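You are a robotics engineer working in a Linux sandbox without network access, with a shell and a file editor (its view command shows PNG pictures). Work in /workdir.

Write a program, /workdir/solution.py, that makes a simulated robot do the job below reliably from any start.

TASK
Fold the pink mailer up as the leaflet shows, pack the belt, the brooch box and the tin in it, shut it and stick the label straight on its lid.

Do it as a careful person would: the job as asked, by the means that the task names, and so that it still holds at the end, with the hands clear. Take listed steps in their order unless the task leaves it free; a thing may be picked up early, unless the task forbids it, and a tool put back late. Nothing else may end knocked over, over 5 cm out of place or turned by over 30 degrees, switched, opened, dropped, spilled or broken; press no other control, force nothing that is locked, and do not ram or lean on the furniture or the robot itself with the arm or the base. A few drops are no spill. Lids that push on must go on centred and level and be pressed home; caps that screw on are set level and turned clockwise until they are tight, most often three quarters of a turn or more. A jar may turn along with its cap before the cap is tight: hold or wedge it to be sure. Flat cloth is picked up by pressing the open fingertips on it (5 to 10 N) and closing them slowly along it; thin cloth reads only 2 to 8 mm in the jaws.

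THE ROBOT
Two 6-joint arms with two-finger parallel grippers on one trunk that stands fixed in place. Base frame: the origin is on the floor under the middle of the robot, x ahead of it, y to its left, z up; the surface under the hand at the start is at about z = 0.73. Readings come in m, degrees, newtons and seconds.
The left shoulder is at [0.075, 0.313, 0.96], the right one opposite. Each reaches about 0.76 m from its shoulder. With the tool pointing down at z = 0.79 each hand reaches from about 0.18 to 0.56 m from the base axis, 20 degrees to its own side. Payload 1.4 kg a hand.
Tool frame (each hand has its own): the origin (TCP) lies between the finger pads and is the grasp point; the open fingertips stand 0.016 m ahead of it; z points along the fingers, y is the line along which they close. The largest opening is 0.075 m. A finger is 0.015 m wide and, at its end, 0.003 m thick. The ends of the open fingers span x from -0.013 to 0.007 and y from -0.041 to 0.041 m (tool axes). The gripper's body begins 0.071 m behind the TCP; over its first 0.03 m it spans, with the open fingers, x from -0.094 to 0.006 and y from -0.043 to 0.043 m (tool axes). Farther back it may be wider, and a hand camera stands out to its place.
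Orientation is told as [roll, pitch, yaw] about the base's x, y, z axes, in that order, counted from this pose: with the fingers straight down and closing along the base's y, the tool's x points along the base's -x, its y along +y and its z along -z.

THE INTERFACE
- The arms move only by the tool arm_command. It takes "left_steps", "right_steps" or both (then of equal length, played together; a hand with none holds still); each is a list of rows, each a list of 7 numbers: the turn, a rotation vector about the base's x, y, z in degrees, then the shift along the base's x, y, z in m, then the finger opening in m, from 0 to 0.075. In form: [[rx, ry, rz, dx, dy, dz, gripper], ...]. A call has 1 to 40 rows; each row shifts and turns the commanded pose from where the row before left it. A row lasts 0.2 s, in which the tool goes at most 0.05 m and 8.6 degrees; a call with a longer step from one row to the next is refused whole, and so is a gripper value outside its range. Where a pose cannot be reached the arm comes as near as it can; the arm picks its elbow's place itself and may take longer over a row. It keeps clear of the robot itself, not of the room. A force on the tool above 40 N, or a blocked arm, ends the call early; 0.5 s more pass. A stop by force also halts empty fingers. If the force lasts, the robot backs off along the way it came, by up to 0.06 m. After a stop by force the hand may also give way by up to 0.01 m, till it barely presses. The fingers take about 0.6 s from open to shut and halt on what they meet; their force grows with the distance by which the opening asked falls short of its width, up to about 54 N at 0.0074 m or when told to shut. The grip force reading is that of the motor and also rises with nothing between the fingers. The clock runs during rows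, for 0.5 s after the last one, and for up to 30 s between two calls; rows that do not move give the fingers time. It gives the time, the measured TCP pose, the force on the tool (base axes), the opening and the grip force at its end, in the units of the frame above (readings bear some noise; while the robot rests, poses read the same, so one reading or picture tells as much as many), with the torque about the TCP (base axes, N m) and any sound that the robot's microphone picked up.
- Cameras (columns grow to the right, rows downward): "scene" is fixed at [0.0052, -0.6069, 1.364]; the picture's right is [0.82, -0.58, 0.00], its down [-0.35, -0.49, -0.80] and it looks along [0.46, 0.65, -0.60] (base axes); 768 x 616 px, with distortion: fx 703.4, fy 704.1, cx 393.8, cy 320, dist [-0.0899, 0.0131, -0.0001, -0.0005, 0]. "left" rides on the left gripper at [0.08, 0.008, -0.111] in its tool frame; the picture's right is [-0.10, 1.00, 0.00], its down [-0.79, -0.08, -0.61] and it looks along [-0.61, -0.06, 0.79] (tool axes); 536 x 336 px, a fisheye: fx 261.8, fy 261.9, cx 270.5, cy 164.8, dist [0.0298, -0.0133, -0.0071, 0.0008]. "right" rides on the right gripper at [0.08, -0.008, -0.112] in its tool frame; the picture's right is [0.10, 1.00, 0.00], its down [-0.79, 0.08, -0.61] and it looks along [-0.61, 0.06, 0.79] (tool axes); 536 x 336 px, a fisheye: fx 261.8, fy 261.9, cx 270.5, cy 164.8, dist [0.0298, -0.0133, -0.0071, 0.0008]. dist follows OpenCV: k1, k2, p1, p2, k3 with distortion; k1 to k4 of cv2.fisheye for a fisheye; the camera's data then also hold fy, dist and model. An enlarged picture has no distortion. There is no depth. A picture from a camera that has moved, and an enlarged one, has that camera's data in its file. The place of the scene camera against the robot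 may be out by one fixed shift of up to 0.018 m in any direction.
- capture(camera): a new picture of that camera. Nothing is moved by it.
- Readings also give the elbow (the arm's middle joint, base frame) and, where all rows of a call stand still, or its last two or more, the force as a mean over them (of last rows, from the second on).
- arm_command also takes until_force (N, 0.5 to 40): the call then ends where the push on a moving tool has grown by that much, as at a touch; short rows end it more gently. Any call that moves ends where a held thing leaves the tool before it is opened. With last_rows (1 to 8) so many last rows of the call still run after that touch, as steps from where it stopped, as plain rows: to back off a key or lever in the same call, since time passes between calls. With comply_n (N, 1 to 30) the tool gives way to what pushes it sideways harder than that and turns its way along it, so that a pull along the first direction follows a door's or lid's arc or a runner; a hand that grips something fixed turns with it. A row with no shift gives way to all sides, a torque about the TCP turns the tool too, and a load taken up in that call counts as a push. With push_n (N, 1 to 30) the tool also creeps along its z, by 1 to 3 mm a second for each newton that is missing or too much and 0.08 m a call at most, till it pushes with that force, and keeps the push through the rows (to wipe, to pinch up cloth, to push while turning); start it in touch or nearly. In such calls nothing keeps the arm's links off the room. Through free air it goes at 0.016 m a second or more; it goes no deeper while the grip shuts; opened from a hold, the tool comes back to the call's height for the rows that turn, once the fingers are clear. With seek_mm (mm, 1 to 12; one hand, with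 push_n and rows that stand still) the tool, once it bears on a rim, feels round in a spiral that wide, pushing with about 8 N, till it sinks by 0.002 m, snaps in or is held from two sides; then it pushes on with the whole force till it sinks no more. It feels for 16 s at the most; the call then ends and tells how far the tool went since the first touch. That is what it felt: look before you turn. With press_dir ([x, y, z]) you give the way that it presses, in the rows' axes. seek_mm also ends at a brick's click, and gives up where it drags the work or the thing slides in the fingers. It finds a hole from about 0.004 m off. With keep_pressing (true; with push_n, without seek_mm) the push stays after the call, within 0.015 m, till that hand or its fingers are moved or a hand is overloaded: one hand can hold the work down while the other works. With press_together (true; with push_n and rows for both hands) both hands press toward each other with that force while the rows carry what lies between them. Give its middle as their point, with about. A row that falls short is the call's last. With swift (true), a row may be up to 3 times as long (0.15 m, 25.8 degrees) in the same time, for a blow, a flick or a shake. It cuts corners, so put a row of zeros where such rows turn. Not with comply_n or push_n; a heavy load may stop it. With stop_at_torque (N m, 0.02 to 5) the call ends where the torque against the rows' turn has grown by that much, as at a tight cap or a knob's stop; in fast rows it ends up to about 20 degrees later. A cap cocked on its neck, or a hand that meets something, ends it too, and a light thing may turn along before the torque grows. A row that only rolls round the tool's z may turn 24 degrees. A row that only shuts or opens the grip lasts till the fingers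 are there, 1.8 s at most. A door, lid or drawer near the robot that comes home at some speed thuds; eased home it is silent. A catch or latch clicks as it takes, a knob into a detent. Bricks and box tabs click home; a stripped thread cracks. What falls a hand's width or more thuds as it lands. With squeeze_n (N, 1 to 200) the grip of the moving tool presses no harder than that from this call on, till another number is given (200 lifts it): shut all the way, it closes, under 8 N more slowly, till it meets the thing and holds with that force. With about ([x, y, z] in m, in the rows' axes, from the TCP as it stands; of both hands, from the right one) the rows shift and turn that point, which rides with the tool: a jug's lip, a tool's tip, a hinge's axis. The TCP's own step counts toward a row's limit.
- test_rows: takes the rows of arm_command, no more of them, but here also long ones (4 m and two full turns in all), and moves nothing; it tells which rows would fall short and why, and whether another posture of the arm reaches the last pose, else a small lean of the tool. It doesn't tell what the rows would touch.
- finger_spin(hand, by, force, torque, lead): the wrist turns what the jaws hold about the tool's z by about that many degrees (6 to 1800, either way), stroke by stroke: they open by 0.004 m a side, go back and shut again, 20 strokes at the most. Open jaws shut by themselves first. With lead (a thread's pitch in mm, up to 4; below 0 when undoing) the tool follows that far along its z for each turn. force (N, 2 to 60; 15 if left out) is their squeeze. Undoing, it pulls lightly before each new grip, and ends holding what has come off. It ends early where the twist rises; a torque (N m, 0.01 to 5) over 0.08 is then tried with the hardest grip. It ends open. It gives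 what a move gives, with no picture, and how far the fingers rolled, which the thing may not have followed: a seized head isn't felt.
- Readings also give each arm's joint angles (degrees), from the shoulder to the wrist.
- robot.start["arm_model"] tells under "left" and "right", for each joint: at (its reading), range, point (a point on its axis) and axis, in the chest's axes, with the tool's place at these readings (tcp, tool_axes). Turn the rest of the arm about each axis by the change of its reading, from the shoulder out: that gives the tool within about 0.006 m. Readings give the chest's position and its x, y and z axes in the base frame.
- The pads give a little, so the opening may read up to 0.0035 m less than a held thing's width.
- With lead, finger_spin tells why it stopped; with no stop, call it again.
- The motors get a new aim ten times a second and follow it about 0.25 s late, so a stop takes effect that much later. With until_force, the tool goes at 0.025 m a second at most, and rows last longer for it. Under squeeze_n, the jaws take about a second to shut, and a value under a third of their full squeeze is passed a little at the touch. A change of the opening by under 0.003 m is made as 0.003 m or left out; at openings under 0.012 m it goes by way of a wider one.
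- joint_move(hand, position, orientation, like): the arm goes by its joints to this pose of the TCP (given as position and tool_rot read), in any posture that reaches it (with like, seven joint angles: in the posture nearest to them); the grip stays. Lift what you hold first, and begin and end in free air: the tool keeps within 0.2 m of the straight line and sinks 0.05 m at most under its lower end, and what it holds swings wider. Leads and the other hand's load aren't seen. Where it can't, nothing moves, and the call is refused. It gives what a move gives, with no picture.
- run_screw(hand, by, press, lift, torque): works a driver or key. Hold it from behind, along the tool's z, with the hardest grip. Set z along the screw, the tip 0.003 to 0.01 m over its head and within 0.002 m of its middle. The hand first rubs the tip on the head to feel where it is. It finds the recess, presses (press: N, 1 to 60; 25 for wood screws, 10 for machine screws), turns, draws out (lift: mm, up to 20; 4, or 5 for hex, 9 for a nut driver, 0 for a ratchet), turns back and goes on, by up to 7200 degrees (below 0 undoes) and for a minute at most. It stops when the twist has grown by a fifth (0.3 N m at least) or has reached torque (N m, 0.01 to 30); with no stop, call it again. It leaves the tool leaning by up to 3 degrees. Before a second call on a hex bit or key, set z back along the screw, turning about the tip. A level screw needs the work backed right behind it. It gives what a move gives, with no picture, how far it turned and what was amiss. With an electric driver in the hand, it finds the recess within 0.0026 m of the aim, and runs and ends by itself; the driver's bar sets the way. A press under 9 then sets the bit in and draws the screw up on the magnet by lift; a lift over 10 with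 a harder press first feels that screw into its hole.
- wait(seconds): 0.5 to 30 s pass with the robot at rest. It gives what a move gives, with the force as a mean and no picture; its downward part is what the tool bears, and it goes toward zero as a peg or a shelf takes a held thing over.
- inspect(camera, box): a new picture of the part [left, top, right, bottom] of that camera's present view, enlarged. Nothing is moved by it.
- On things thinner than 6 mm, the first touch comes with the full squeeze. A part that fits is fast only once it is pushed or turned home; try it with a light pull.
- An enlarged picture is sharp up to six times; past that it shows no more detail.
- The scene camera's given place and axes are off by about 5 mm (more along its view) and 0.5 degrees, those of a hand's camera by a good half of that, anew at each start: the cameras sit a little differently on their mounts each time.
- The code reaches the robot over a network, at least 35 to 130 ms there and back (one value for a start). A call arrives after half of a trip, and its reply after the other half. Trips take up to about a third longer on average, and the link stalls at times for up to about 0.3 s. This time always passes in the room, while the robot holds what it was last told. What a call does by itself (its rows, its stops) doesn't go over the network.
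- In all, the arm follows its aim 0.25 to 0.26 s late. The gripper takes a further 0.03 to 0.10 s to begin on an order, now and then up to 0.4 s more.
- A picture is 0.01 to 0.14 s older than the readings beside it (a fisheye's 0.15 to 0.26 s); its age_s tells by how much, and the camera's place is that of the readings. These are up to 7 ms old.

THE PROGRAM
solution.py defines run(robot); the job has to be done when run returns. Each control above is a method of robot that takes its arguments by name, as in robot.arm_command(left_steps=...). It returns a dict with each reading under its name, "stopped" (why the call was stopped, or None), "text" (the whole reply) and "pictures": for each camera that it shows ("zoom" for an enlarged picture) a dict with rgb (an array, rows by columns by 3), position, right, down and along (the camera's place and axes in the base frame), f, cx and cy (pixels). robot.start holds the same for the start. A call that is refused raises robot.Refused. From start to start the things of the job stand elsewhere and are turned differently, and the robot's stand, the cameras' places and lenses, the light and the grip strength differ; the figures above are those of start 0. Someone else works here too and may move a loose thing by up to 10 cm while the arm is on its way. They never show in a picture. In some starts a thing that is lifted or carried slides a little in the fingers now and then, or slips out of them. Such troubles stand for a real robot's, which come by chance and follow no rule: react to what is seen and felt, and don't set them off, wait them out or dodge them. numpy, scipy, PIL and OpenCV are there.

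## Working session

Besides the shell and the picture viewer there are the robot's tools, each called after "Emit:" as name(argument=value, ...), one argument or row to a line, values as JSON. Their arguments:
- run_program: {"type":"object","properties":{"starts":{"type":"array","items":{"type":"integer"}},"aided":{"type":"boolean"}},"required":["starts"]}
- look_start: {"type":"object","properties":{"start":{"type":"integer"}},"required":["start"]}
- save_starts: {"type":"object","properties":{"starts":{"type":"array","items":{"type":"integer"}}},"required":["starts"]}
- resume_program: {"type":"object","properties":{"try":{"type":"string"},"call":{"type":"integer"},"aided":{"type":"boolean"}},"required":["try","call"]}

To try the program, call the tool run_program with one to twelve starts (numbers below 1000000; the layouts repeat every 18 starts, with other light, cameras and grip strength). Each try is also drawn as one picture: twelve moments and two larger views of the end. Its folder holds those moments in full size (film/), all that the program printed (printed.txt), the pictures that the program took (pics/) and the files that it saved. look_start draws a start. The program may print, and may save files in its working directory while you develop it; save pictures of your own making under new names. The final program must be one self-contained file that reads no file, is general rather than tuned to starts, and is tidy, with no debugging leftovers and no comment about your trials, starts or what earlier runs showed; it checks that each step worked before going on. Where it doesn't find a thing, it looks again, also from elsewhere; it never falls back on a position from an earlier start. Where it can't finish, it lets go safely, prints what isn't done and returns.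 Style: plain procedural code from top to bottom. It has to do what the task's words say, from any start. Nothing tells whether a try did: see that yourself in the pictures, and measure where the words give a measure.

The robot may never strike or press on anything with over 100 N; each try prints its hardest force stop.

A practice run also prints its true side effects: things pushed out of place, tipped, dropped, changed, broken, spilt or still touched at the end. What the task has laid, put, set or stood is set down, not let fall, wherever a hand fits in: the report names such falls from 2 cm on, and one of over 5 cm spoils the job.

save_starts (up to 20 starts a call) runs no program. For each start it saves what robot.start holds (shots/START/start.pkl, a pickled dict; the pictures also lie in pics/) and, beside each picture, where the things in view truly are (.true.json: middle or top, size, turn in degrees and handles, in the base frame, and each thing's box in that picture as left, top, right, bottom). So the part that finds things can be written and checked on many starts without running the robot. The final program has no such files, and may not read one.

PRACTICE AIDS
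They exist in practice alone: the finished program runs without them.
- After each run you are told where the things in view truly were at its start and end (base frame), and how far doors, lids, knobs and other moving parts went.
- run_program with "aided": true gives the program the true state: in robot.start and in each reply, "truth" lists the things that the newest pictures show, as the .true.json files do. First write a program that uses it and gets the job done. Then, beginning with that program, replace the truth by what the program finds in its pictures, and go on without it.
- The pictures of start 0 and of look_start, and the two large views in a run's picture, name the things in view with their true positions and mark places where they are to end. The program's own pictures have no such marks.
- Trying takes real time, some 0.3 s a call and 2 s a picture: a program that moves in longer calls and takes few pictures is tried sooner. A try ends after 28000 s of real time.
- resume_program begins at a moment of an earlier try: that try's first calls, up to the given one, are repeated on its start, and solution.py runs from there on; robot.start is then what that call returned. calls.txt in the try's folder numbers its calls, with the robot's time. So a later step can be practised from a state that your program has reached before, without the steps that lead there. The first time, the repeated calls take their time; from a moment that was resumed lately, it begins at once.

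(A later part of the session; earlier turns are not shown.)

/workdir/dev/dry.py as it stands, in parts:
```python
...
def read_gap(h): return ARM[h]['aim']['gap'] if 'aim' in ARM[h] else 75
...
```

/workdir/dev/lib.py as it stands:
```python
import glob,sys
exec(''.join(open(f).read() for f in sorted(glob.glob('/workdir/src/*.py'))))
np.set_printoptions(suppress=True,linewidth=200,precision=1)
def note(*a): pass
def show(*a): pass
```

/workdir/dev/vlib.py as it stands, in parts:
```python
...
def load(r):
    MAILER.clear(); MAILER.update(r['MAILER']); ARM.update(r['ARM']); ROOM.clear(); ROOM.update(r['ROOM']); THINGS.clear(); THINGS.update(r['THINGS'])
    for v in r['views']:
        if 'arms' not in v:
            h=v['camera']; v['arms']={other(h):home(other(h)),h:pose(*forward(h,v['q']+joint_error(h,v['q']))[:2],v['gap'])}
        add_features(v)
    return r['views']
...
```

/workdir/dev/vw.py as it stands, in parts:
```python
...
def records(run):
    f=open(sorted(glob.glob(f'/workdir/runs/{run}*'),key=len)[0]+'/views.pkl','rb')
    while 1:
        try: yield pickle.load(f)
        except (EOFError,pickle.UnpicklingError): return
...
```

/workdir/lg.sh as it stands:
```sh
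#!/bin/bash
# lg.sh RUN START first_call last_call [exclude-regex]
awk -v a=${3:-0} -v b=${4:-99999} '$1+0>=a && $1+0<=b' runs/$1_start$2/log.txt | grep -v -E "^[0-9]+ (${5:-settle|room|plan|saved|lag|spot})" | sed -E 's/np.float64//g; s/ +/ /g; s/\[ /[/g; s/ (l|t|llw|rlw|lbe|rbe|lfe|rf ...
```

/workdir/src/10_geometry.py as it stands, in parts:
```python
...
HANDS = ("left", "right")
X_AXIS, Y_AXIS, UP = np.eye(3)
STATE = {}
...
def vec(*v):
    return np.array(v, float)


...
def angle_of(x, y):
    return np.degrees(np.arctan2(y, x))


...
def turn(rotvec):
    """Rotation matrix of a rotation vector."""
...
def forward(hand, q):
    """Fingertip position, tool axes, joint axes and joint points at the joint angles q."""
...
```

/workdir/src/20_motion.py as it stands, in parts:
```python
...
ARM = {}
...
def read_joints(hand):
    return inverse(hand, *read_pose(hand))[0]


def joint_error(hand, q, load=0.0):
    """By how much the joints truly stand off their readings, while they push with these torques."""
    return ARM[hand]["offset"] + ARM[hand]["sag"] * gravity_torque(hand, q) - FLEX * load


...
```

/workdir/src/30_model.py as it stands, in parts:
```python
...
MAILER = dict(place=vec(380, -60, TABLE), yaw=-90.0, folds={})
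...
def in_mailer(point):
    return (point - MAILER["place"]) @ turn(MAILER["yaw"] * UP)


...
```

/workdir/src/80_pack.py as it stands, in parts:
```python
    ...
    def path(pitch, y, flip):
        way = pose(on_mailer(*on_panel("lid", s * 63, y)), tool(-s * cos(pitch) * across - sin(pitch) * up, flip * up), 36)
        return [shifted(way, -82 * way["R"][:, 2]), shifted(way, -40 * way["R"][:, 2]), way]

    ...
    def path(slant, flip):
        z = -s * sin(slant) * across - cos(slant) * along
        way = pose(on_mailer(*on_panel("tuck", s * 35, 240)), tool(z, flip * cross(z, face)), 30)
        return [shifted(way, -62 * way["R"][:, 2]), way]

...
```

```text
truly, at the start (base frame, m): pink mailer middle [0.33, -0.008, 0.731], turned -109.0 degrees; belt middle [0.605, 0.311, 0.744], turned 79.0 degrees; pink mailer inside top [0.334, -0.009, 0.733], turned -109.0 degrees; brooch box middle [0.526, 0.326, 0.744], turned 83.0 degrees; tin middle [0.448, 0.341, 0.744], turned 79.0 degrees; label middle [0.421, -0.247, 0.805], turned -110.0 degrees; pink mailer right front ear middle [0.215, -0.083, 0.731], turned to -0.0 degrees (shut 90.0, open 0.0); pink mailer front wall middle [0.25, 0.02, 0.731], turned to 0.0 degrees (shut 90.0, open 0.0); pink mailer right outer wall middle [0.29, -0.12, 0.731], turned to -0.0 degrees (shut 90.0, open 0.0); pink mailer right wall top middle [0.279, -0.152, 0.731], turned to 0.0 degrees (shut 90.0, open 0.0); pink mailer right inner wall middle [0.268, -0.183, 0.731], turned to 0.0 degrees (shut 90.0, open 0.0); pink mailer right back ear middle [0.372, -0.138, 0.731], turned to 0.0 degrees (shut 90.0, open 0.0); pink mailer back wall middle [0.41, -0.036, 0.731], turned to -0.0 degrees (shut 90.0, open 0.0); pink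 mailer left front ear middle [0.287, 0.123, 0.731], turned to -0.0 degrees (shut 90.0, open 0.0); pink mailer left outer wall middle [0.369, 0.105, 0.731], turned to -0.0 degrees (shut 90.0, open 0.0); pink mailer left back ear middle [0.444, 0.068, 0.731], turned to 0.0 degrees (shut 90.0, open 0.0)
truly, at the end (base frame, m): pink mailer middle [0.365, 0.015, 0.731], turned -91.0 degrees; belt middle [0.386, 0.057, 0.741], turned 79.0 degrees; pink mailer inside top [0.369, 0.015, 0.733], turned -91.0 degrees; brooch box middle [0.392, -0.023, 0.741], turned 95.0 degrees; tin middle [0.348, 0.027, 0.741], turned 78.0 degrees; label middle [0.421, -0.247, 0.805], turned -110.0 degrees; label feeder middle [0.464, -0.262, 0.767], turned -110.0 degrees; pink mailer left lid wing middle [0.42, 0.114, 0.845], turned to -0.9 degrees (shut 90.0, open 0.0); pink mailer left wall top middle [0.366, 0.1, 0.793], turned to 85.1 degrees (shut 90.0, open 0.0); pink mailer left front ear middle [0.336, 0.101, 0.761], turned to 89.5 degrees (shut 90.0, open 0.0); pink mailer left outer wall middle [0.366, 0.104, 0.762], turned to 89.6 degrees (shut 90.0, open 0.0); pink mailer left inner wall middle [0.366, 0.096, 0.763], turned to 94.2 degrees (shut 90.0, open 0.0); order tray middle [0.526, 0.326, 0.736], turned 79.0 degrees; pink mailer right lid wing middle [0.416, -0.085, 0.845], turned to 0.7 degrees (shut 90.0, open 0.0); pink mailer right wall top middle [0.364, -0.07, 0.793], turned to 87.2 degrees (shut 90.0, open 0.0); pink mailer right outer wall middle [0.364, -0.073, 0.762], turned to 89.6 degrees (shut 90.0, open 0.0)
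truly, parts that move: pink mailer right front ear turns from 90 (shut) to 0 (open) degrees: -0 at the start, -12.6 to 159.7 on the way, 89.5 at the end; pink mailer front wall turns from 90 (shut) to 0 (open) degrees: 0 at the start, 0 to 140.9 on the way, 89.8 at the end; pink mailer right outer wall turns from 90 (shut) to 0 (open) degrees: -0 at the start, -0.1 to 90.4 on the way, 89.6 at the end; pink mailer right wall top turns from 90 (shut) to 0 (open) degrees: 0 at the start, 0 to 98.3 on the way, 87.2 at the end; pink mailer right inner wall turns from 90 (shut) to 0 (open) degrees: 0 at the start, -0.2 to 106.1 on the way, 92.1 at the end; pink mailer right back ear turns from 90 (shut) to 0 (open) degrees: 0 at the start, -10.8 to 147 on the way, 89.5 at the end; pink mailer back wall turns from 90 (shut) to 0 (open) degrees: -0 at the start, -0 to 141.4 on the way, 90.8 at the end; pink mailer left front ear turns from 90 (shut) to 0 (open) degrees: -0 at the start, -12.6 to 158.4 on the way, 89.5 at the end
Trouble: an arm was stopped: stopped in row 17 (left hand): the arm was blocked (hand on something outside); the commanded pose is now the measured one
Trouble: the belt is not where it was
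FAILED do_left_flaps Failed('it did not work in several tries')

start 11: the program ran to its end; ended at 514 s after 435 calls; force stops 0; side effects: none; picture: runs/073_start11/film.png
truly, at the start (base frame, m): pink mailer middle [0.459, -0.152, 0.731], turned -127.0 degrees; belt middle [0.475, 0.192, 0.744], turned -64.0 degrees; pink mailer inside top [0.462, -0.154, 0.733], turned -127.0 degrees; brooch box middle [0.547, 0.226, 0.744], turned -60.0 degrees; tin middle [0.619, 0.261, 0.744], turned -64.0 degrees; label middle [0.475, -0.451, 0.805], turned -90.0 degrees; pink mailer right front ear middle [0.328, -0.189, 0.731], turned to -0.0 degrees (shut 90.0, open 0.0); pink mailer front wall middle [0.392, -0.102, 0.731], turned to 0.0 degrees (shut 90.0, open 0.0); pink mailer right outer wall middle [0.388, -0.247, 0.731], turned to -0.0 degrees (shut 90.0, open 0.0); pink mailer right wall top middle [0.368, -0.274, 0.731], turned to 0.0 degrees (shut 90.0, open 0.0); pink mailer right inner wall middle [0.348, -0.301, 0.731], turned to 0.0 degrees (shut 90.0, open 0.0); pink mailer right back ear middle [0.461, -0.289, 0.731], turned to 0.0 degrees (shut 90.0, open 0.0); pink mailer left front ear middle [0.458, -0.015, 0.731], turned to -0.0 degrees (shut 90.0, open 0.0); pink mailer back wall middle [0.527, -0.203, 0.731], turned to -0.0 degrees (shut 90.0, open 0.0); pink mailer left outer wall middle [0.53, -0.057, 0.731], turned to -0.0 degrees (shut 90.0, open 0.0); pink mailer left wall top middle [0.551, -0.029, 0.731], turned to 0.0 degrees (shut 90.0, open 0.0)
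truly, at the end (base frame, m): pink mailer middle [0.425, -0.114, 0.732], turned -108.0 degrees; belt middle [0.475, 0.192, 0.744], turned -64.0 degrees; pink mailer inside top [0.429, -0.115, 0.733], turned -108.0 degrees; brooch box middle [0.547, 0.226, 0.744], turned -60.0 degrees; tin middle [0.619, 0.261, 0.744], turned -64.0 degrees; label middle [0.475, -0.451, 0.805], turned -90.0 degrees; pink mailer right inner wall middle [0.368, -0.291, 0.732], turned to 0.0 degrees (shut 90.0, open 0.0); pink mailer right wall top middle [0.379, -0.259, 0.732], turned to 0.0 degrees (shut 90.0, open 0.0); pink mailer right front ear middle [0.313, -0.192, 0.732], turned to 0.0 degrees (shut 90.0, open 0.0); pink mailer right outer wall middle [0.389, -0.227, 0.732], turned to 0.0 degrees (shut 90.0, open 0.0); label feeder middle [0.52, -0.452, 0.767], turned -90.0 degrees; pink mailer right back ear middle [0.471, -0.243, 0.732], turned to 0.3 degrees (shut 90.0, open 0.0); pink mailer front wall middle [0.345, -0.088, 0.732], turned to 0.1 degrees (shut 90.0, open 0.0); pink mailer right lid wing middle [0.555, -0.259, 0.732], turned to 0.0 degrees (shut 90.0, open 0.0); order tray middle [0.547, 0.226, 0.736], turned -64.0 degrees; pink mailer back wall middle [0.506, -0.139, 0.732], turned to 0.0 degrees (shut 90.0, open 0.0)
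truly, parts that move: pink mailer right front ear turns from 90 (shut) to 0 (open) degrees: -0 at the start, -0 to -0 on the way, 0 at the end; pink mailer front wall turns from 90 (shut) to 0 (open) degrees: 0 at the start, 0 to 0.1 on the way, 0.1 at the end; pink mailer right outer wall turns from 90 (shut) to 0 (open) degrees: -0 at the start, -0 to 0.1 on the way, 0 at the end; pink mailer right wall top turns from 90 (shut) to 0 (open) degrees: 0 at the start, 0 to 0 on the way, 0 at the end; pink mailer right inner wall turns from 90 (shut) to 0 (open) degrees: 0 at the start, 0 to 0 on the way, 0 at the end; pink mailer right back ear turns from 90 (shut) to 0 (open) degrees: 0 at the start, 0 to 0.3 on the way, 0.3 at the end; pink mailer left front ear turns from 90 (shut) to 0 (open) degrees: -0 at the start, -0 to -0 on the way, 0 at the end; pink mailer back wall turns from 90 (shut) to 0 (open) degrees: -0 at the start, -0 to -0 on the way, 0 at the end
FAILED do_front_wall Failed('it did not work in several tries')

start 13: the program ran to its end; ended at 2288 s after 1898 calls; force stops 0; side effects: none; picture: runs/073_start13/film.png
truly, at the start (base frame, m): pink mailer middle [0.347, -0.066, 0.731], turned -88.0 degrees; belt middle [0.309, 0.276, 0.744], turned -87.0 degrees; pink mailer inside top [0.351, -0.066, 0.733], turned -88.0 degrees; brooch box middle [0.389, 0.281, 0.744], turned -83.0 degrees; tin middle [0.469, 0.285, 0.744], turned -87.0 degrees; label middle [0.414, -0.302, 0.805], turned -121.0 degrees; pink mailer front wall middle [0.263, -0.068, 0.731], turned to 0.0 degrees (shut 90.0, open 0.0); pink mailer back wall middle [0.432, -0.064, 0.731], turned to -0.0 degrees (shut 90.0, open 0.0); pink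 mailer right outer wall middle [0.35, -0.185, 0.731], turned to -0.0 degrees (shut 90.0, open 0.0); pink mailer right front ear middle [0.267, -0.177, 0.731], turned to -0.0 degrees (shut 90.0, open 0.0); pink mailer left outer wall middle [0.344, 0.053, 0.731], turned to -0.0 degrees (shut 90.0, open 0.0); pink mailer left front ear middle [0.261, 0.041, 0.731], turned to -0.0 degrees (shut 90.0, open 0.0); pink mailer right wall top middle [0.351, -0.219, 0.731], turned to 0.0 degrees (shut 90.0, open 0.0); pink mailer right back ear middle [0.433, -0.172, 0.731], turned to 0.0 degrees (shut 90.0, open 0.0); pink mailer left back ear middle [0.427, 0.045, 0.731], turned to 0.0 degrees (shut 90.0, open 0.0); pink mailer left wall top middle [0.343, 0.087, 0.731], turned to 0.0 degrees (shut 90.0, open 0.0)
truly, at the end (base frame, m): pink mailer middle [0.368, -0.013, 0.731], turned -94.0 degrees; label middle [0.366, -0.039, 0.792], turned -95.0 degrees; order tray middle [0.389, 0.281, 0.736], turned -87.0 degrees; label feeder middle [0.453, -0.326, 0.767], turned -121.0 degrees; pink mailer right wall top middle [0.362, -0.098, 0.793], turned to 87.2 degrees (shut 90.0, open 0.0); pink mailer right outer wall middle [0.362, -0.102, 0.762], turned to 89.5 degrees (shut 90.0, open 0.0); pink mailer right inner wall middle [0.362, -0.095, 0.763], turned to 92.1 degrees (shut 90.0, open 0.0); pink mailer right lid wing middle [0.364, -0.091, 0.768], turned to 89.0 degrees (shut 90.0, open 0.0); pink mailer left wall top middle [0.374, 0.072, 0.793], turned to 85.7 degrees (shut 90.0, open 0.0); pink mailer left front ear middle [0.343, 0.074, 0.761], turned to 89.5 degrees (shut 90.0, open 0.0); pink mailer left outer wall middle [0.374, 0.075, 0.762], turned to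 89.6 degrees (shut 90.0, open 0.0); pink mailer left inner wall middle [0.373, 0.068, 0.763], turned to 93.6 degrees (shut 90.0, open 0.0); pink mailer left lid wing middle [0.374, 0.063, 0.768], turned to 91.1 degrees (shut 90.0, open 0.0); pink mailer lid middle [0.368, -0.013, 0.79], turned to 91.5 degrees (shut 90.0, open 0.0); pink mailer front wall middle [0.314, -0.01, 0.762], turned to 89.4 degrees (shut 90.0, open 0.0); pink mailer tuck flap middle [0.317, -0.01, 0.761], turned to 88.1 degrees (shut 90.0, open 0.0)
truly, parts that move: pink mailer front wall turns from 90 (shut) to 0 (open) degrees: 0 at the start, 0 to 139.3 on the way, 89.4 at the end; pink mailer back wall turns from 90 (shut) to 0 (open) degrees: -0 at the start, -0 to 140.4 on the way, 91 at the end; pink mailer right outer wall turns from 90 (shut) to 0 (open) degrees: -0 at the start, -0.3 to 90.4 on the way, 89.5 at the end; pink mailer right front ear turns from 90 (shut) to 0 (open) degrees: -0 at the start, -9.1 to 160.2 on the way, 89.5 at the end; pink mailer left outer wall turns from 90 (shut) to 0 (open) degrees: -0 at the start, -0.1 to 90.4 on the way, 89.6 at the end; pink mailer left front ear turns from 90 (shut) to 0 (open) degrees: -0 at the start, -9.1 to 158.3 on the way, 89.5 at the end; pink mailer right wall top turns from 90 (shut) to 0 (open) degrees: 0 at the start, -0.5 to 98.3 on the way, 87.2 at the end; pink mailer right back ear turns from 90 (shut) to 0 (open) degrees: 0 at the start, -8.8 to 153.5 on the way, 89.5 at the end
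Trouble: the belt is not where it was

start 15: the program ran to its end; ended at 1550 s after 1294 calls; force stops 0; side effects: none; picture: runs/073_start15/film.png
truly, at the start (base frame, m): pink mailer middle [0.377, -0.116, 0.731], turned -81.0 degrees; belt middle [0.529, 0.12, 0.744], turned -4.0 degrees; pink mailer inside top [0.381, -0.115, 0.733], turned -81.0 degrees; brooch box middle [0.535, 0.2, 0.744], turned 0.0 degrees; tin middle [0.54, 0.279, 0.744], turned -4.0 degrees; label middle [0.462, -0.37, 0.805], turned -107.0 degrees; pink mailer right outer wall middle [0.397, -0.233, 0.731], turned to -0.0 degrees (shut 90.0, open 0.0); pink mailer right wall top middle [0.402, -0.267, 0.731], turned to 0.0 degrees (shut 90.0, open 0.0); pink mailer right front ear middle [0.313, -0.237, 0.731], turned to -0.0 degrees (shut 90.0, open 0.0); pink mailer right back ear middle [0.477, -0.209, 0.731], turned to 0.0 degrees (shut 90.0, open 0.0); pink mailer right inner wall middle [0.408, -0.299, 0.731], turned to 0.0 degrees (shut 90.0, open 0.0); pink mailer front wall middle [0.294, -0.129, 0.731], turned to 0.0 degrees (shut 90.0, open 0.0); pink mailer back wall middle [0.461, -0.102, 0.731], turned to -0.0 degrees (shut 90.0, open 0.0); pink mailer right lid wing middle [0.559, -0.186, 0.731], turned to 0.0 degrees (shut 90.0, open 0.0); label feeder middle [0.505, -0.383, 0.767], turned -107.0 degrees; pink mailer lid middle [0.543, -0.088, 0.731], turned to -0.0 degrees (shut 90.0, open 0.0)
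truly, at the end (base frame, m): pink mailer middle [0.396, -0.031, 0.731], turned -87.0 degrees; belt middle [0.529, 0.12, 0.744], turned -4.0 degrees; pink mailer inside top [0.4, -0.031, 0.733], turned -87.0 degrees; brooch box middle [0.423, -0.063, 0.741], turned 8.0 degrees; tin middle [0.54, 0.279, 0.744], turned -4.0 degrees; label middle [0.462, -0.37, 0.805], turned -107.0 degrees; pink mailer tuck flap middle [0.445, -0.029, 0.924], turned to 0.3 degrees (shut 90.0, open 0.0); pink mailer lid middle [0.448, -0.029, 0.845], turned to 2.6 degrees (shut 90.0, open 0.0); pink mailer front wall middle [0.341, -0.034, 0.762], turned to 89.3 degrees (shut 90.0, open 0.0); pink mailer right wall top middle [0.4, -0.116, 0.793], turned to 87.7 degrees (shut 90.0, open 0.0); pink mailer left wall top middle [0.392, 0.054, 0.793], turned to 85.2 degrees (shut 90.0, open 0.0); pink mailer right lid wing middle [0.453, -0.128, 0.845], turned to -0.5 degrees (shut 90.0, open 0.0); pink mailer left lid wing middle [0.444, 0.07, 0.845], turned to 0.0 degrees (shut 90.0, open 0.0); pink mailer right front ear middle [0.369, -0.118, 0.761], turned to 89.5 degrees (shut 90.0, open 0.0); pink mailer right inner wall middle [0.4, -0.113, 0.763], turned to 91.6 degrees (shut 90.0, open 0.0); pink mailer left inner wall middle [0.392, 0.05, 0.763], turned to 94.1 degrees (shut 90.0, open 0.0)
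truly, parts that move: pink mailer right outer wall turns from 90 (shut) to 0 (open) degrees: -0 at the start, -0 to 90.4 on the way, 89.5 at the end; pink mailer right wall top turns from 90 (shut) to 0 (open) degrees: 0 at the start, 0 to 98.2 on the way, 87.7 at the end; pink mailer right front ear turns from 90 (shut) to 0 (open) degrees: -0 at the start, -12.9 to 160.9 on the way, 89.5 at the end; pink mailer right back ear turns from 90 (shut) to 0 (open) degrees: 0 at the start, -12 to 150.8 on the way, 89.5 at the end; pink mailer right inner wall turns from 90 (shut) to 0 (open) degrees: 0 at the start, -0.1 to 109.5 on the way, 91.6 at the end; pink mailer front wall turns from 90 (shut) to 0 (open) degrees: 0 at the start, -0.5 to 141.1 on the way, 89.3 at the end; pink mailer back wall turns from 90 (shut) to 0 (open) degrees: -0 at the start, -0 to 142 on the way, 89.6 at the end; pink mailer right lid wing turns from 90 (shut) to 0 (open) degrees: 0 at the start, -0.5 to 0.1 on the way, -0.5 at the end
Trouble: there is no room for the left hand to work
Trouble: there is no room for the left hand to work
Trouble: there is no room for the left hand to work
Trouble: there is no room for the left hand to work
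Trouble: there is no room for the left hand to work
FAILED do_packing Failed('the brooch box is not in the mailer')

start 17: the program ran to its end; ended at 1414 s after 1243 calls; force stops 0; side effects: none; picture: runs/073_start17/film.png
truly, at the start (base frame, m): pink mailer middle [0.442, -0.047, 0.731], turned -81.0 degrees; belt middle [0.737, 0.32, 0.744], turned 81.0 degrees; pink mailer inside top [0.446, -0.047, 0.733], turned -81.0 degrees; brooch box middle [0.658, 0.333, 0.744], turned 85.0 degrees; tin middle [0.579, 0.346, 0.744], turned 81.0 degrees; label middle [0.542, -0.24, 0.805], turned -121.0 degrees; pink mailer right inner wall middle [0.47, -0.232, 0.731], turned to 0.0 degrees (shut 90.0, open 0.0); label feeder middle [0.58, -0.263, 0.767], turned -121.0 degrees; pink mailer right wall top middle [0.465, -0.199, 0.731], turned to 0.0 degrees (shut 90.0, open 0.0); pink mailer right front ear middle [0.376, -0.167, 0.731], turned to -0.0 degrees (shut 90.0, open 0.0); yellow t-shirt middle [0.685, -0.525, 0.736], its own corners (two of the hem, then the upper outer ends) [[0.519, -0.649, 0.732], [0.851, -0.649, 0.732], [0.754, -0.546, 0.735], [0.616, -0.541, 0.735]], the middle of its top edge [0.685, -0.625, 0.736], 51% lying open; pink mailer right outer wall middle [0.46, -0.165, 0.731], turned to -0.0 degrees (shut 90.0, open 0.0); pink mailer right back ear middle [0.541, -0.143, 0.731], turned to 0.0 degrees (shut 90.0, open 0.0)
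truly, at the end (base frame, m): pink mailer middle [0.393, 0.05, 0.731], turned -94.0 degrees; belt middle [0.737, 0.32, 0.744], turned 81.0 degrees; pink mailer inside top [0.397, 0.05, 0.733], turned -94.0 degrees; brooch box middle [0.658, 0.333, 0.744], turned 85.0 degrees; tin middle [0.579, 0.346, 0.744], turned 81.0 degrees; label middle [0.542, -0.24, 0.805], turned -121.0 degrees; pink mailer left inner wall middle [0.402, 0.191, 0.786], turned to 44.6 degrees (shut 90.0, open 0.0); pink mailer left wall top middle [0.403, 0.198, 0.754], turned to 43.4 degrees (shut 90.0, open 0.0); pink mailer left front ear middle [0.365, 0.139, 0.763], turned to 86.7 degrees (shut 90.0, open 0.0); pink mailer left outer wall middle [0.401, 0.167, 0.741], turned to 18.4 degrees (shut 90.0, open 0.0); pink mailer left lid wing middle [0.473, 0.144, 0.844], turned to -0.9 degrees (shut 90.0, open 0.0); pink mailer right inner wall middle [0.38, -0.135, 0.734], turned to 0.7 degrees (shut 90.0, open 0.0); pink mailer left back ear middle [0.434, 0.135, 0.764], turned to 85.0 degrees (shut 90.0, open 0.0); pink mailer right wall top middle [0.382, -0.102, 0.732], turned to 1.1 degrees (shut 90.0, open 0.0); pink mailer front wall middle [0.335, 0.054, 0.761], turned to 83.1 degrees (shut 90.0, open 0.0); label feeder middle [0.58, -0.263, 0.767], turned -121.0 degrees
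truly, parts that move: pink mailer right inner wall turns from 90 (shut) to 0 (open) degrees: 0 at the start, 0 to 0.8 on the way, 0.7 at the end; pink mailer right wall top turns from 90 (shut) to 0 (open) degrees: 0 at the start, -0.3 to 1.3 on the way, 1.1 at the end; pink mailer right front ear turns from 90 (shut) to 0 (open) degrees: -0 at the start, -13.3 to 160.4 on the way, 90 at the end; pink mailer right outer wall turns from 90 (shut) to 0 (open) degrees: -0 at the start, -0.2 to 11.8 on the way, 0.6 at the end; pink mailer right back ear turns from 90 (shut) to 0 (open) degrees: 0 at the start, -9.4 to 156.3 on the way, 88.1 at the end; pink mailer left inner wall turns from 90 (shut) to 0 (open) degrees: 0 at the start, 0 to 84.7 on the way, 44.6 at the end; pink mailer left wall top turns from 90 (shut) to 0 (open) degrees: 0 at the start, 0 to 91.6 on the way, 43.4 at the end; pink mailer left front ear turns from 90 (shut) to 0 (open) degrees: -0 at the start, -13.3 to 161.8 on the way, 86.7 at the end
Trouble: the left side's tabs did not click
Trouble: the left side's tabs did not click
Trouble: the left side's tabs did not click
FAILED do_left_side Failed('it did not work in several tries')
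```

```bash
cd /workdir; for s in 9 11; do echo "## $s"; ./lg.sh 073 $s 150 999 'settle|plan|saved|lag|spot|calib|touch m|frame' | tail -32; done
```

```text
## 9
185 room left 4.0
193 press l aim [-0. 10. 3.] is [-0.5 6.6 2.7] M[331 13 731] -97 t0 
196 dragged l aim [9.6 9.9 3. ] is [17.3 12.6 3.3] M[332 8 731] -94 t0 
225 LOOK 6 moved [-8.4 5.4] -28.1 M[332 8 732] -94 t0 
225 place 235.3 [326. 45. 730.7] -114.0 1
225 room left 4.0
233 press l aim [0. 10. 3.] is [0.9 7.1 2.7] M[332 8 731] -94 t0 
236 dragged l aim [-31.6 5.4 3. ] is [-40. 5.6 3.5] M[330 33 731] -96 t0 
267 LOOK 6 moved [9.4 3.7] 17.9 M[330 33 732] -96 t0 
267 place 249.2 [318. 0. 730.7] -58.0 0
267 room left 4.0
275 press l aim [-0. 10. 3.] is [-0.3 8.4 2.6] M[330 33 731] -96 t0 
278 dragged l aim [29.3 4.1 3. ] is [43.4 8.6 3.2] M[322 11 731] -90 t0 
298 no view right [270. 50. 230.]
304 LOOK 5 moved [-11.2 6.4] -32.1 M[322 11 732] -90 t0 
304 place 230.4 [326. 15. 730.7] -58.0 0
304 room left 4.0
312 press l aim [0. 10. 3.] is [-1.2 6.6 2.8] M[322 11 731] -90 t0 
315 dragged l aim [-7.5 16.9 3. ] is [-18.9 12.1 3.1] M[330 14 731] -86 t0 
335 no view right [270. 50. 230.]
341 LOOK 5 moved [-1. 0.1] -28.1 M[330 14 732] -86 t0 
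341 place 211.0 [326. 0. 730.7] -66.0 0
341 room left 4.0
349 press l aim [0. 10. 3.] is [-2.8 6.7 2.8] M[330 14 731] -86 t0 
352 dragged l aim [12.4 8.8 3. ] is [17.9 8.4 3. ] M[330 5 731] -84 t0 
381 LOOK 6 moved [-6.4 2.3] -18.1 M[330 5 731] -84 t0 
381 place 210.7 [326. 0. 730.7] -66.0 0
381 room left 4.0
389 press l aim [0. 10. 3.] is [-0.4 8.3 3. ] M[330 5 731] -84 t0 
392 dragged l aim [3.7 9.3 3. ] is [5.5 8.2 2.9] M[330 4 731] -83 t0 
421 LOOK 6 moved [-5.5 1.9] -17.1 M[330 4 732] -83 t0 
421 EXC try: step()
## 11
195 LOOK 6 moved [-12.3 6.8] -30.5 M[429 -93 732] -121 t0 
195 place 198.9 [414. -120. 730.2] -90.0 0
195 room right 4.0
203 press r aim [0. 10. 3.] is [0. 7.2 2.9] M[429 -93 731] -121 t0 
206 dragged r aim [21.9 16.6 3. ] is [24.6 25.7 3.6] M[424 -107 731] -117 t0 
235 LOOK 6 moved [-13.3 1.9] -26.5 M[424 -107 732] -117 t0 
235 place 193.5 [414. -105. 730.2] -90.0 0
235 room right 4.0
243 press r aim [-0. 10. 3.] is [-0.5 6.3 3.4] M[424 -107 731] -117 t0 
246 dragged r aim [-5.2 6.5 3. ] is [-7.9 6.1 3.3] M[424 -99 731] -115 t0 
275 LOOK 6 moved [-6.3 1.8] -24.5 M[424 -99 732] -115 t0 
275 place 198.4 [414. -120. 730.2] -90.0 0
275 room right 4.0
283 press r aim [-0. 10. 3.] is [-1.6 8.3 3.1] M[424 -99 731] -115 t0 
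286 dragged r aim [16. 16.3 3. ] is [18.7 26. 3.7] M[423 -111 731] -113 t0 
315 LOOK 6 moved [-9.3 0.9] -22.5 M[423 -111 732] -113 t0 
315 place 193.3 [414. -105. 730.2] -90.0 0
315 room right 4.0
323 press r aim [-0. 10. 3.] is [-0.4 7.5 3.3] M[423 -111 731] -113 t0 
326 dragged r aim [-8.8 6.2 3. ] is [-13.7 1. 3.3] M[426 -103 731] -111 t0 
355 LOOK 6 moved [-2.3 3.9] -20.5 M[426 -103 731] -111 t0 
355 place 193.2 [414. -105. 730.2] -90.0 0
355 room right 4.0
363 press r aim [-0. 10. 3.] is [-0.5 7.9 2.9] M[426 -103 731] -111 t0 
366 dragged r aim [-0. 6.5 3. ] is [4.2 12.4 3.5] M[424 -101 731] -111 t0 
395 LOOK 6 moved [-4.3 1.9] -20.5 M[424 -101 732] -111 t0 
395 place 198.2 [414. -120. 730.2] -90.0 0
395 room right 4.0
403 press r aim [-0. 10. 3.] is [-1.6 6.4 2.9] M[424 -101 731] -111 t0 
406 dragged r aim [15.2 14.4 3. ] is [19.7 20.3 3.3] M[425 -114 731] -108 t0 
435 LOOK 6 moved [-6.3 3. ] -17.5 M[425 -114 732] -108 t0 
435 EXC try: step()
```

```bash
cd /workdir && for f in runs/070_start*/log.txt runs/073_start{0,2,4,6,10,13}/log.txt; do grep -B1 -A1 dragged $f | grep -v "^--" | sed -E 's/ +/ /g; s/\[ /[/g; s/ t0.*//; s/^[0-9]+ //' | awk '/^press/{printf "%s -> ",$0} /^dragged/{printf "%s",$0} /^LOOK/{print " | "$0}' | sed -E 's/press . aim \[[^]]*\] //; s/dragged //; s/LOOK . //' | cut -c1-170| head -3; done
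```

```text
is [1. 8.9 2.3] M[470 -51 731] -54 -> l aim [-37.4 -4.2 3. ] is [-44.9 0.5 4.2] M[428 -33 731] -59 | moved [9.1 -7.5] 32.0 M[427 -32 732] -59
is [1.2 8.1 2.5] M[312 -157 731] -88 -> l aim [-75.4 34.7 3. ] is [-83.5 40.4 2.8] M[344 -83 731] -87 | moved [2.4 9.3] -11.5 M[344 -83 731] -87
is [-0.6 8.4 3. ] M[410 -113 731] -86 -> r aim [-80.6 21.7 3. ] is [-91.1 23.7 5.1] M[413 -46 731] -89 | moved [14.9 -2.9] 1.3 M[413 -46 732] -89
is [-0.5 9.7 2.6] M[461 -117 731] -95 -> r aim [-61.9 11.3 3. ] is [-74.7 7.1 3.2] M[464 -65 731] -98 | moved [8.6 -3.7] -8.4 M[464 -65 732] -98
is [-4.6 10. 4. ] M[503 -44 731] -52 -> r aim [-33.4 -0.5 3. ] is [-46.4 3. 5.5] M[481 -28 731] -58press r aim [0. 10. 3.] is [-2.3 10.5 3.4] M[481 -28 731] -58 -> dragge
is [-0.9 9.9 3.2] M[393 -79 731] -114 -> r aim [-31. -40.4 3. ] is [-36.7 -51.6 4.5] M[367 -35 731] -111 | moved [0.6 8.3] -23.4 M[367 -35 732] -111
is [1.1 7.9 3.9] M[272 52 731] -105 -> l aim [-14.8 57.5 3. ] is [-23.1 52.3 3.6] M[314 40 731] -98press l aim [0. 10. 3.] is [0.7 9.2 3.5] M[314 40 731] -98 -> dragged l
is [2.2 8.5 3.7] M[338 25 731] -98 -> l aim [17.9 47.3 3. ] is [18.9 47.4 3.1] M[346 26 731] -100 | moved [-25.8 -26. ] -10.8 M[346 26 732] -100
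is [2.5 8.6 3.4] M[346 26 731] -100 -> l aim [7. 13.5 3. ] is [12.5 13.7 3.4] M[347 26 731] -100 | moved [-10.8 0.5] -18.8 M[347 26 731] -100
is [2.2 7.6 3.4] M[344 -44 731] -98 -> l aim [-3. 24.3 3. ] is [-7.5 29.8 3.6] M[362 -44 731] -96 | moved [-0.4 3.5] -5.9 M[362 -44 732] -96
is [-0.2 8.5 2.2] M[334 -42 731] -51 -> l aim [-41. 47.2 3. ] is [-48. 54.6 3.3] M[323 14 731] -56 | moved [5.2 -12. ] 33.0 M[323 14 732] -56
is [-1. 7.7 2.5] M[323 14 731] -56 -> l aim [41.5 18.4 3. ] is [59.1 14.7 2.4] M[351 -10 731] -58 | moved [-0.3 -0.4] 31.0 M[351 -10 732] -58
is [-0.4 7.3 2.3] M[351 -10 731] -58 -> l aim [-28.4 10.5 3. ] is [-41.3 12.6 3.6] M[339 9 731] -62 | moved [10.5 3.9] 27.0 M[339 9 732] -62
is [2.6 9.5 3.8] M[330 -7 731] -109 -> l aim [-11.2 38.9 3. ] is [-17.9 43.5 3.7] M[358 -11 731] -108 | moved [2.1 -2.4] -17.0 M[358 -11 732] -108
is [3.1 10.3 3.6] M[362 -12 731] -110 -> l aim [11.5 3.3 3. ] is [22.1 7. 4. ] M[354 -17 731] -107 | moved [-6.8 1.8] -16.0 M[354 -17 732] -107
is [1.1 7.4 3.3] M[347 -66 731] -88 -> l aim [-22.3 25.6 3. ] is [-30.7 32.5 4.1] M[364 -40 731] -90 | moved [-3. 2.3] -0.9 M[364 -40 732] -90
```

```bash
cd /workdir; echo "## 2"; ./lg.sh 073 2 200 999 'settle|plan|saved|lag|spot|calib|touch m|frame|room|press|dragged' | grep -A30 "back_wall" | head -24; echo "## 6";  ./lg.sh 073 6 200 999 'settle|saved|lag|spot|calib|touch m|frame|press|dragged' | grep -A14 "right_ears"
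```

```text
## 2
392 ===== 2 do_back_wall t=470 real=366
392 place 214.4 [350. 15. 730.3] -82.0 0
432 LOOK 6 moved [-10.8 0.5] -18.8 M[347 26 731] -100 t0 lfe=-5 rfe=-5
432 place 214.4 [350. 15. 730.3] -82.0 0
472 LOOK 6 moved [-11. -0.5] -18.8 M[346 26 732] -100 t0 lfe=-5 rfe=-5
472 place 214.4 [350. 15. 730.3] -82.0 0
512 LOOK 6 moved [-10. -0.6] -18.8 M[346 25 732] -100 t0 lfe=-5 rfe=-5
512 place 214.4 [350. 15. 730.3] -82.0 0
552 LOOK 6 moved [-10. -0.6] -18.8 M[346 25 732] -100 t0 lfe=-5 rfe=-5
552 place 214.4 [350. 15. 730.3] -82.0 0
592 LOOK 6 moved [-10. -0.6] -18.8 M[346 25 732] -100 t0 lfe=-5 rfe=-5
592 place 214.4 [350. 15. 730.3] -82.0 0
632 LOOK 6 moved [-10. -0.6] -18.8 M[346 25 732] -100 t0 lfe=-5 rfe=-5
632 place 214.4 [350. 15. 730.3] -82.0 0
672 LOOK 6 moved [-10. -0.6] -18.8 M[346 25 732] -100 t0 lfe=-5 rfe=-5
672 EXC try: step()
## 6
581 ===== 3 do_right_ears t=740 real=545
581 place 1.5 [358. -15. 730.4] -90.0 0
581 room left 0.0
582 TROUBLE the arms cannot make a move: left hand would fall short: row 6 (row 6: joint 4 at its end (1 is at the shoulder); short by 0.013 m and 5.0 degrees; another po
605 LOOK 6 moved [0. 0.] 0.0 M[352 -28 732] -67 t0 
605 place 1.5 [358. -15. 730.4] -90.0 0
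605 room left 0.0
606 TROUBLE the arms cannot make a move: left hand would fall short: row 6 (row 6: joint 4 at its end (1 is at the shoulder); short by 0.013 m and 5.0 degrees; another po
629 LOOK 6 moved [0. 0.] 0.0 M[352 -28 732] -67 t0 
629 place 1.5 [358. -15. 730.4] -90.0 0
629 room left 0.0
630 TROUBLE the arms cannot make a move: left hand would fall short: row 6 (row 6: joint 4 at its end (1 is at the shoulder); short by 0.013 m and 5.0 degrees; another po
653 LOOK 6 moved [0. 0.] 0.0 M[352 -28 732] -67 t0
653 place 1.5 [358. -15. 730.4] -90.0 0
653 room left 0.0
```

```bash
cd /workdir && for s in 17 4; do echo "## $s"; ./lg.sh 073 $s 200 9999 'settle|plan|saved|lag|spot|calib|touch m|frame|room' | grep -A26 "do_left_side" | sed -E 's/M\[[^]]*\] -?[0-9]+ t0//'; done
```

```text
## 17
937 ===== 5 do_left_side t=1041 real=832
949 pinched 1.9 r aim [84. 44. 35.] is [84.9 44.3 34.5]  bw=69 fw=83 lbe=85 rbe=91 rfe=90
965 LOOK 3 moved [1. 2.] 0.0  bw=91 fw=83 lbe=85 rbe=90 rfe=90
972 rocked r aim [89.7 30.5 29.5] is [90.9 32.4 30.3] M[382 43 752] -91 t12 bw=91 fw=83 rbe=89 rfe=90 row=11 rwt=1
981 rolled 27.8 l aim [-65. 32. 22.7] is [-61.7 40.5 30.7]  lbe=90 lfe=90 liw=61 low=90 lwt=91 rbe=90 rfe=90 rwt=1
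985 lock 0 9 17.4 
987 lock 12 9 17.8 
989 lock 18 9 17.8 
991 lock 24 9 17.8 
993 lock 24 6 17.8 
995 lock 24 3 18.5 
998 locked 19.2 l aim [-84.5 32. 11. ] is [-76.3 41. 20.7]  lbe=89 lfe=89 liw=84 low=89 lwt=83 rbe=91 rfe=90 rwt=1
998 TROUBLE the left side's tabs did not click
1033 LOOK 6 moved [1. 1.] 0.0  lbe=85 lfe=88 liw=49 low=50 lwt=50 rwt=1
1057 pinched 2.2 r aim [84. 37.8 32.5] is [83.7 36. 31.6]  bw=80 fw=83 lbe=85 rbe=90 rfe=90 rwt=1
1073 LOOK 3 moved [1. 2.] -2.0  bw=91 fw=83 lbe=87 rbe=88 rfe=90 rwt=1
1080 rocked r aim [88.6 33.4 29.8] is [90.4 32.6 29.6] M[386 41 752] -92 t12 bw=91 fw=83 lwt=50 rbe=88 rfe=90 row=10 rwt=1
1089 rolled 28.1 l aim [-65. 32. 22.7] is [-72.1 65.9 59.8]  lbe=86 lfe=87 liw=52 low=40 lwt=69 rbe=82 rfe=90 rwt=1
1093 lock 0 9 0.0 
1095 lock 12 9 0.0 
1097 lock 18 9 0.0 
1099 lock 24 9 0.0 
1101 lock 24 6 0.0 
1103 lock 24 3 0.0 
1106 locked 0.0 l aim [-84.5 32. 11. ] is [-77.1 36.4 14.2]  bw=91 lbe=80 lfe=91 liw=65 low=10 lwt=66 rbe=89 rfe=90 rwt=1
1106 TROUBLE the left side's tabs did not click
1141 LOOK 6 moved [-7.1 3.8] 0.0  fw=83 lbe=75 lfe=90 liw=49 low=20 lwt=49 riw=1 rwt=1
## 4
805 ===== 5 do_left_side t=955 real=748
823 pinched 2.0 r aim [84. 42.3 34.5] is [83.2 42.1 34.9]  bw=72 fw=81 lbe=90 rbe=90 rfe=91
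839 LOOK 3 moved [-1. 1.] 0.0  bw=91 fw=81 lbe=90 rbe=89 rfe=91
846 rocked r aim [91.6 31.5 29.1] is [92.5 33.3 30.6] M[381 16 751] -90 t12 bw=90 rbe=89 rfe=91 row=11 rwt=1
855 rolled 28.4 l aim [-65. 32. 22.7] is [-57.7 38.4 29.5]  bw=91 lbe=90 lfe=90 liw=78 low=90 lwt=75 rbe=91 rfe=91 rwt=1
859 lock 0 9 8.4 
861 lock 12 9 9.0 
863 lock 18 9 9.2 
865 lock 24 9 9.2 
867 lock 24 6 9.2 
869 lock 24 3 9.2 
872 locked 9.2 l aim [-84.5 32. 11. ] is [-79.2 38.9 17.3]  lbe=90 lfe=90 liw=102 low=90 lwt=79 rbe=91 rfe=91 rwt=1
872 TROUBLE the left side's tabs did not click
907 LOOK 6 moved [3. 3.] 1.0  lfe=90 liw=100 low=90 lwt=79 rwt=1
907 ===== 6 do_right_side t=1085 real=853
921 place 15.1 [358. 0. 730.4] -90.0 0
937 LOOK 3 moved [1.6 1.5] 1.1  bw=91 fw=88 lbe=90 lfe=90 liw=99 low=90 lwt=82 rbe=88
944 rocked l aim [-89.2 32.2 16.1] is [-88.5 31.7 15.3] M[357 0 751] -89 t13 bw=91 fw=88 lbe=90 lfe=90 liw=99 low=90 lwt=82 rwt=1
953 rolled 25.8 r aim [65. 32. 22.7] is [62.5 37.4 28.1]  lbe=90 lfe=90 liw=99 low=90 lwt=82 rbe=90 rfe=90 riw=59 row=90 rwt=98
957 lock 0 9 8.4 
959 lock 12 9 9.0 
961 lock 18 9 9.2 click, click
962 locked 9.2 click, click r aim [84.5 32. 11. ] is [80.5 38.6 20.3]  lbe=90 lfe=90 liw=99 low=90 lwt=82 rbe=90 rfe=90 riw=100 row=90 rwt=81
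1001 LOOK 6 moved [1. 2.] -1.0  lfe=90 low=90 lwt=81 rfe=90 row=90 rwt=89
1001 ===== 7 do_packing t=1214 real=956
1027 grip 43.6 l aim [-366.3 127.3 12. ] is [-365.1 125.7 9. ]  lbe=90 lfe=90 liw=98 low=90 lwt=81 rwt=89
1040 over 43.6 l aim [20. 19.2 94. ] is [22.2 19.5 95.5]  bw=90 fw=89 lwt=81 rfe=90 riw=91 row=90 rwt=89
```

```bash
cd /workdir && ls runs/073_start17/pics | grep -i zoom | grep png | tail -22 | tr '\n' ' '; grep -n "inspect" runs/073_start17/calls.txt | tail -22 | cut -c1-40 | tr '\n' ' '; cat mont.py
```

```text
246_zoom.png 310_zoom.png 346_zoom.png 407_zoom.png 440_zoom.png 452_zoom.png 482_zoom.png 532_zoom.png 578_zoom.png 589_zoom.png 619_zoom.png 649_zoom.png 668_zoom.png 700_zoom.png 745_zoom.png 778_zoom.png 819_zoom.png 853_zoom.png 884_zoom.png 924_zoom.png 961_zoom.png 995_zoom.png 725:725 821.7 s inspect 765:765 856.9 s inspect 798:798 904.5 s inspect 828:828 936.1 s inspect 868:868 965.4 s inspect 904:904 996.1 s inspect 937:937 1041.2 s inspect 965:965 1070.7 s inspect 972:972 1077.5 s inspect 981:981 1093.3 s inspect 998:998 1105.9 s inspect 1033:1033 1162.1 s inspect 1073:1073 1197.7 s inspect 1080:1080 1204.2 s inspect 1089:1089 1219.8 s inspect 1106:1106 1232.5 s inspect 1141:1141 1288.7 s inspect 1175:1175 1321.2 s inspect 1182:1182 1327.8 s inspect 1191:1191 1343.6 s inspect 1208:1208 1356.2 s inspect 1243:1243 1414.0 s inspect import sys,cv2,numpy as np,glob
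# usage: mont.py cols width files...
cols=int(sys.argv[1]); W=int(sys.argv[2]); fs=sys.argv[3:]
ims=[cv2.imread(f) for f in fs]
H=max(int(i.shape[0]*W/i.shape[1]) for i in ims)
o=[]
for f,i in zip(fs,ims):
    j=cv2.resize(i,(W,int(i.shape[0]*W/i.shape[1])),interpolation=cv2.INTER_AREA); c=np.zeros((H,W,3),'u1'); c[:j.shape[0]]=j
    cv2.putText(c,f.split('/')[-1][:-4],(4,14),0,0.5,(0,255,255),1); o.append(c)
while len(o)%cols: o.append(o[0]*0)
cv2.imwrite('/workdir/tmp/a.png',np.vstack([np.hstack(o[i:i+cols]) for i in range(0,len(o),cols)]))
```

```bash
cd /workdir && cat > dev/zz.py <<'E'
# zz.py RUN START cols width call [call..] : montage of the pictures taken at (or last before) these calls
import sys,glob,re,os
d=glob.glob(f'/workdir/runs/{sys.argv[1]}_start{sys.argv[2]}')[0]
calls=[(int(l.split()[0]),l.split()[3]) for l in open(d+'/calls.txt') if l[0].isdigit() and l.split()[3].rstrip(':') in('inspect','capture')]
pics=sorted((f for f in glob.glob(d+'/pics/*.png') if not os.path.basename(f).startswith('000_')),key=lambda f:int(os.path.basename(f).split('_')[0]))
if len(pics)!=len(calls): print('mismatch',len(pics),len(calls))
fs=[[p for (n,_),p in zip(calls,pics) if n<=int(c)][-1] for c in sys.argv[5:]]
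os.system(f'python3 /workdir/mont.py {sys.argv[3]} {sys.argv[4]} '+' '.join(fs))
E
python3 dev/zz.py 073 17 2 640 981 998
```

```text
(no output)
```

View /workdir/tmp/a.png

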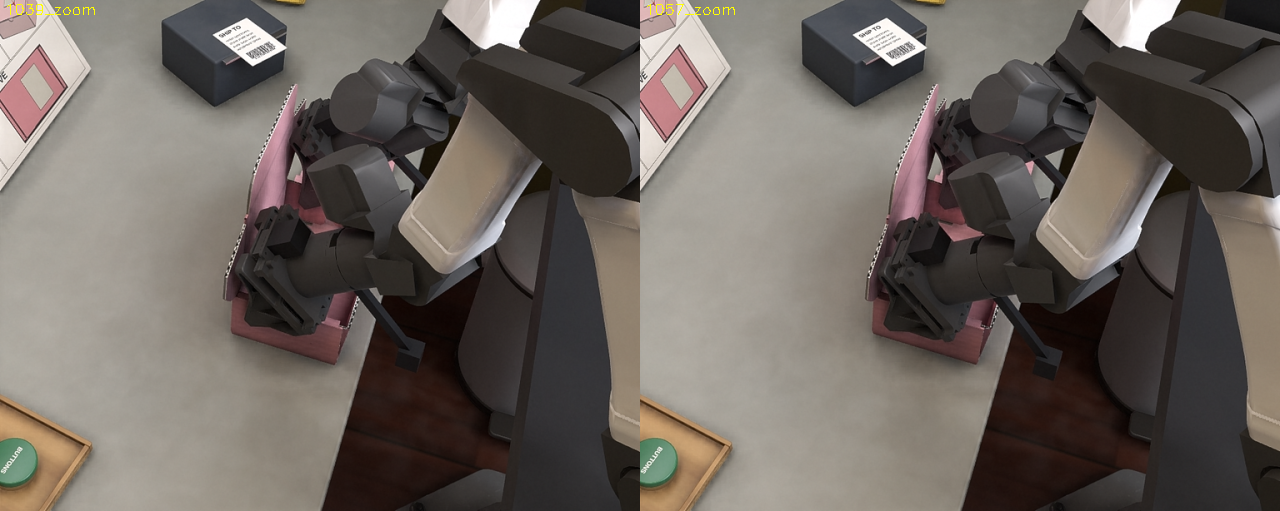

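```bash
cd /workdir && cat > dev/trace.py <<'E'
# trace.py RUN START hand a b [state call] : measured pose (no flex) in the mailer's frame for each call
import sys,pickle,glob
exec(open('/workdir/dev/lib.py').read()); sys.path.insert(0,'/workdir/dev'); from vw import records
run=f'{sys.argv[1]}_start{sys.argv[2]}'; hs={'l':['left'],'r':['right'],'b':HANDS}[sys.argv[3]]; a,b=map(int,sys.argv[4:6])
r=[r for r in records(run) if r['n']<=b][-1]; ARM.update(r['ARM']); MAILER.update(r['MAILER'])
f=open(f'/workdir/runs/{run}/replies.pkl','rb')
while 1:
    try: n,k,kw,rep=pickle.load(f)
    except EOFError: break
    if a<=n<=b and k in('arm_command','wait'):
        STATE['reply']=rep; s=f"{n} {max([len(v) for v in kw.values() if isinstance(v,list)],default=0)}r sq{kw.get('squeeze_n','')}"
        for h in hs:
            q=read_joints(h); p,R=forward(h,q+joint_error(h,q))[:2]; z=R[:,2]@turn(MAILER['yaw']*UP)
            s+=f" | {in_mailer(p).round(1)} t{np.degrees(np.arccos(-z[2])):.0f} h{angle_of(z[0],z[1]):.0f} gap{read_gap(h):.1f} g{rep[h+'_grasp_force']:.0f} F{(vec(*rep[h+'_wrist_force'])@turn(MAILER['yaw']*UP)).round()}"
        print(s,rep.get('heard') or '',(rep['stopped'] or '')[:50])
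E
python3 dev/trace.py 073 17 l 978 998; echo; ./lg.sh 073 13 700 1100 | grep -E "rolled|lock" | cut -c1-150; python3 dev/trace.py 073 4 l 852 876
```

```text
978 35r sq | [-71.4  16.3  57.9] t47 h68 gap59.2 g0 F[-0.  1.  4.]  
980 12r sq6 | [-74.6  42.6  29.8] t50 h86 gap27.8 g1 F[ 1. -1.  4.]  
983 3r sq | [-73.2  43.8  26. ] t51 h86 gap27.4 g1 F[-0. -1.  3.]  
985 6r sq200 | [-76.8  43.7  28. ] t50 h88 gap17.4 g53 F[-3. -1.  2.]  
987 4r sq9 | [-77.   42.9  27.8] t50 h88 gap17.8 g11 F[-1.  0.  0.]  
989 7r sq9 | [-77.6  39.2  21.4] t50 h88 gap17.8 g12 F[-2. -4. 20.]  
991 5r sq9 | [-77.6  38.8  20.4] t50 h88 gap17.8 g12 F[-2. -4. 21.]  
993 5r sq9 | [-77.7  38.9  20.4] t50 h88 gap17.8 g12 F[-1. -3. 20.]  
995 4r sq6 | [-77.8  39.2  18.6] t50 h88 gap18.5 g9 F[-0. -2. 17.]  
997 4r sq3 | [-77.9  37.9  15.3] t50 h88 gap19.2 g7 F[ 1.  2. 14.]  

963 rolled 27.4 l aim [-65. 32. 22.7] is [-59.5 37.4 32. ] M[366 -16 732] -92 t0 lbe=90 lfe=90 liw=66 low=90 lwt=86 rbe=89 rfe=91 rwt=1
967 lock 0 9 8.4 
969 lock 12 9 9.1 
971 lock 18 9 9.5 click, click
972 locked 9.5 click, click l aim [-84.5 32. 11. ] is [-80.7 41.7 25.4] M[366 -16 731] -92 t0 lbe=90 lfe=90 liw=100 low=90 lwt=80 rbe=89 rfe=91 rwt=1
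1053 rolled 26.2 r aim [65. 32. 22.7] is [62.1 35.7 29.2] M[363 -10 732] -89 t0 lbe=90 lfe=90 liw=93 low=90 lwt=87 rbe=90 rfe=91 riw=58 row=89 rwt=98
1057 lock 0 9 8.4 
1059 lock 12 9 9.1 
1061 lock 18 9 9.1 click, click
1062 locked 9.1 click, click r aim [84.5 32. 11. ] is [79.7 36.8 20.7] M[362 -10 731] -89 t0 lbe=90 lfe=90 liw=93 low=90 lwt=88 rbe=90 rfe=90 riw=98 r
852 35r sq | [-71.3  20.1  60.1] t48 h69 gap60.0 g0 F[-1. -3.  3.]  
854 12r sq6 | [-72.9  39.3  28.5] t50 h86 gap28.4 g2 F[-0. -0.  3.]  
857 3r sq | [-73.5  41.   23.4] t50 h87 gap28.4 g0 F[-0. -0.  2.]  
859 6r sq200 | [-81.3  40.2  22.9] t49 h90 gap8.4 g57 F[ 1.  1. -0.]  
861 4r sq9 | [-81.3  40.2  22.9] t49 h90 gap9.0 g13 F[ 1.  0. -0.]  
863 7r sq9 | [-82.7  37.4  14. ] t49 h91 gap9.2 g10 F[-2. -1. 14.]  
865 5r sq9 | [-83.5  35.7  12.4] t48 h91 gap9.2 g10 F[-1. -0. 17.]  
867 5r sq9 | [-83.5  35.6  12.3] t48 h91 gap9.2 g10 F[ 1.  1. 17.]  
869 4r sq6 | [-83.5  35.6  12.3] t48 h91 gap9.2 g9 F[-0.  1. 17.]  
871 4r sq3 | [-83.4  34.7  11.8] t48 h90 gap9.2 g6 F[ 2.  1. 16.]  
874 8r sq | [-82.3  41.1  17.2] t50 h91 gap9.2 g6 F[-1. -1.  3.]  
876 11r sq200 | [-78.6  34.5  80.9] t48 h87 gap30.4 g0 F[ 0.  0. -4.]  
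```

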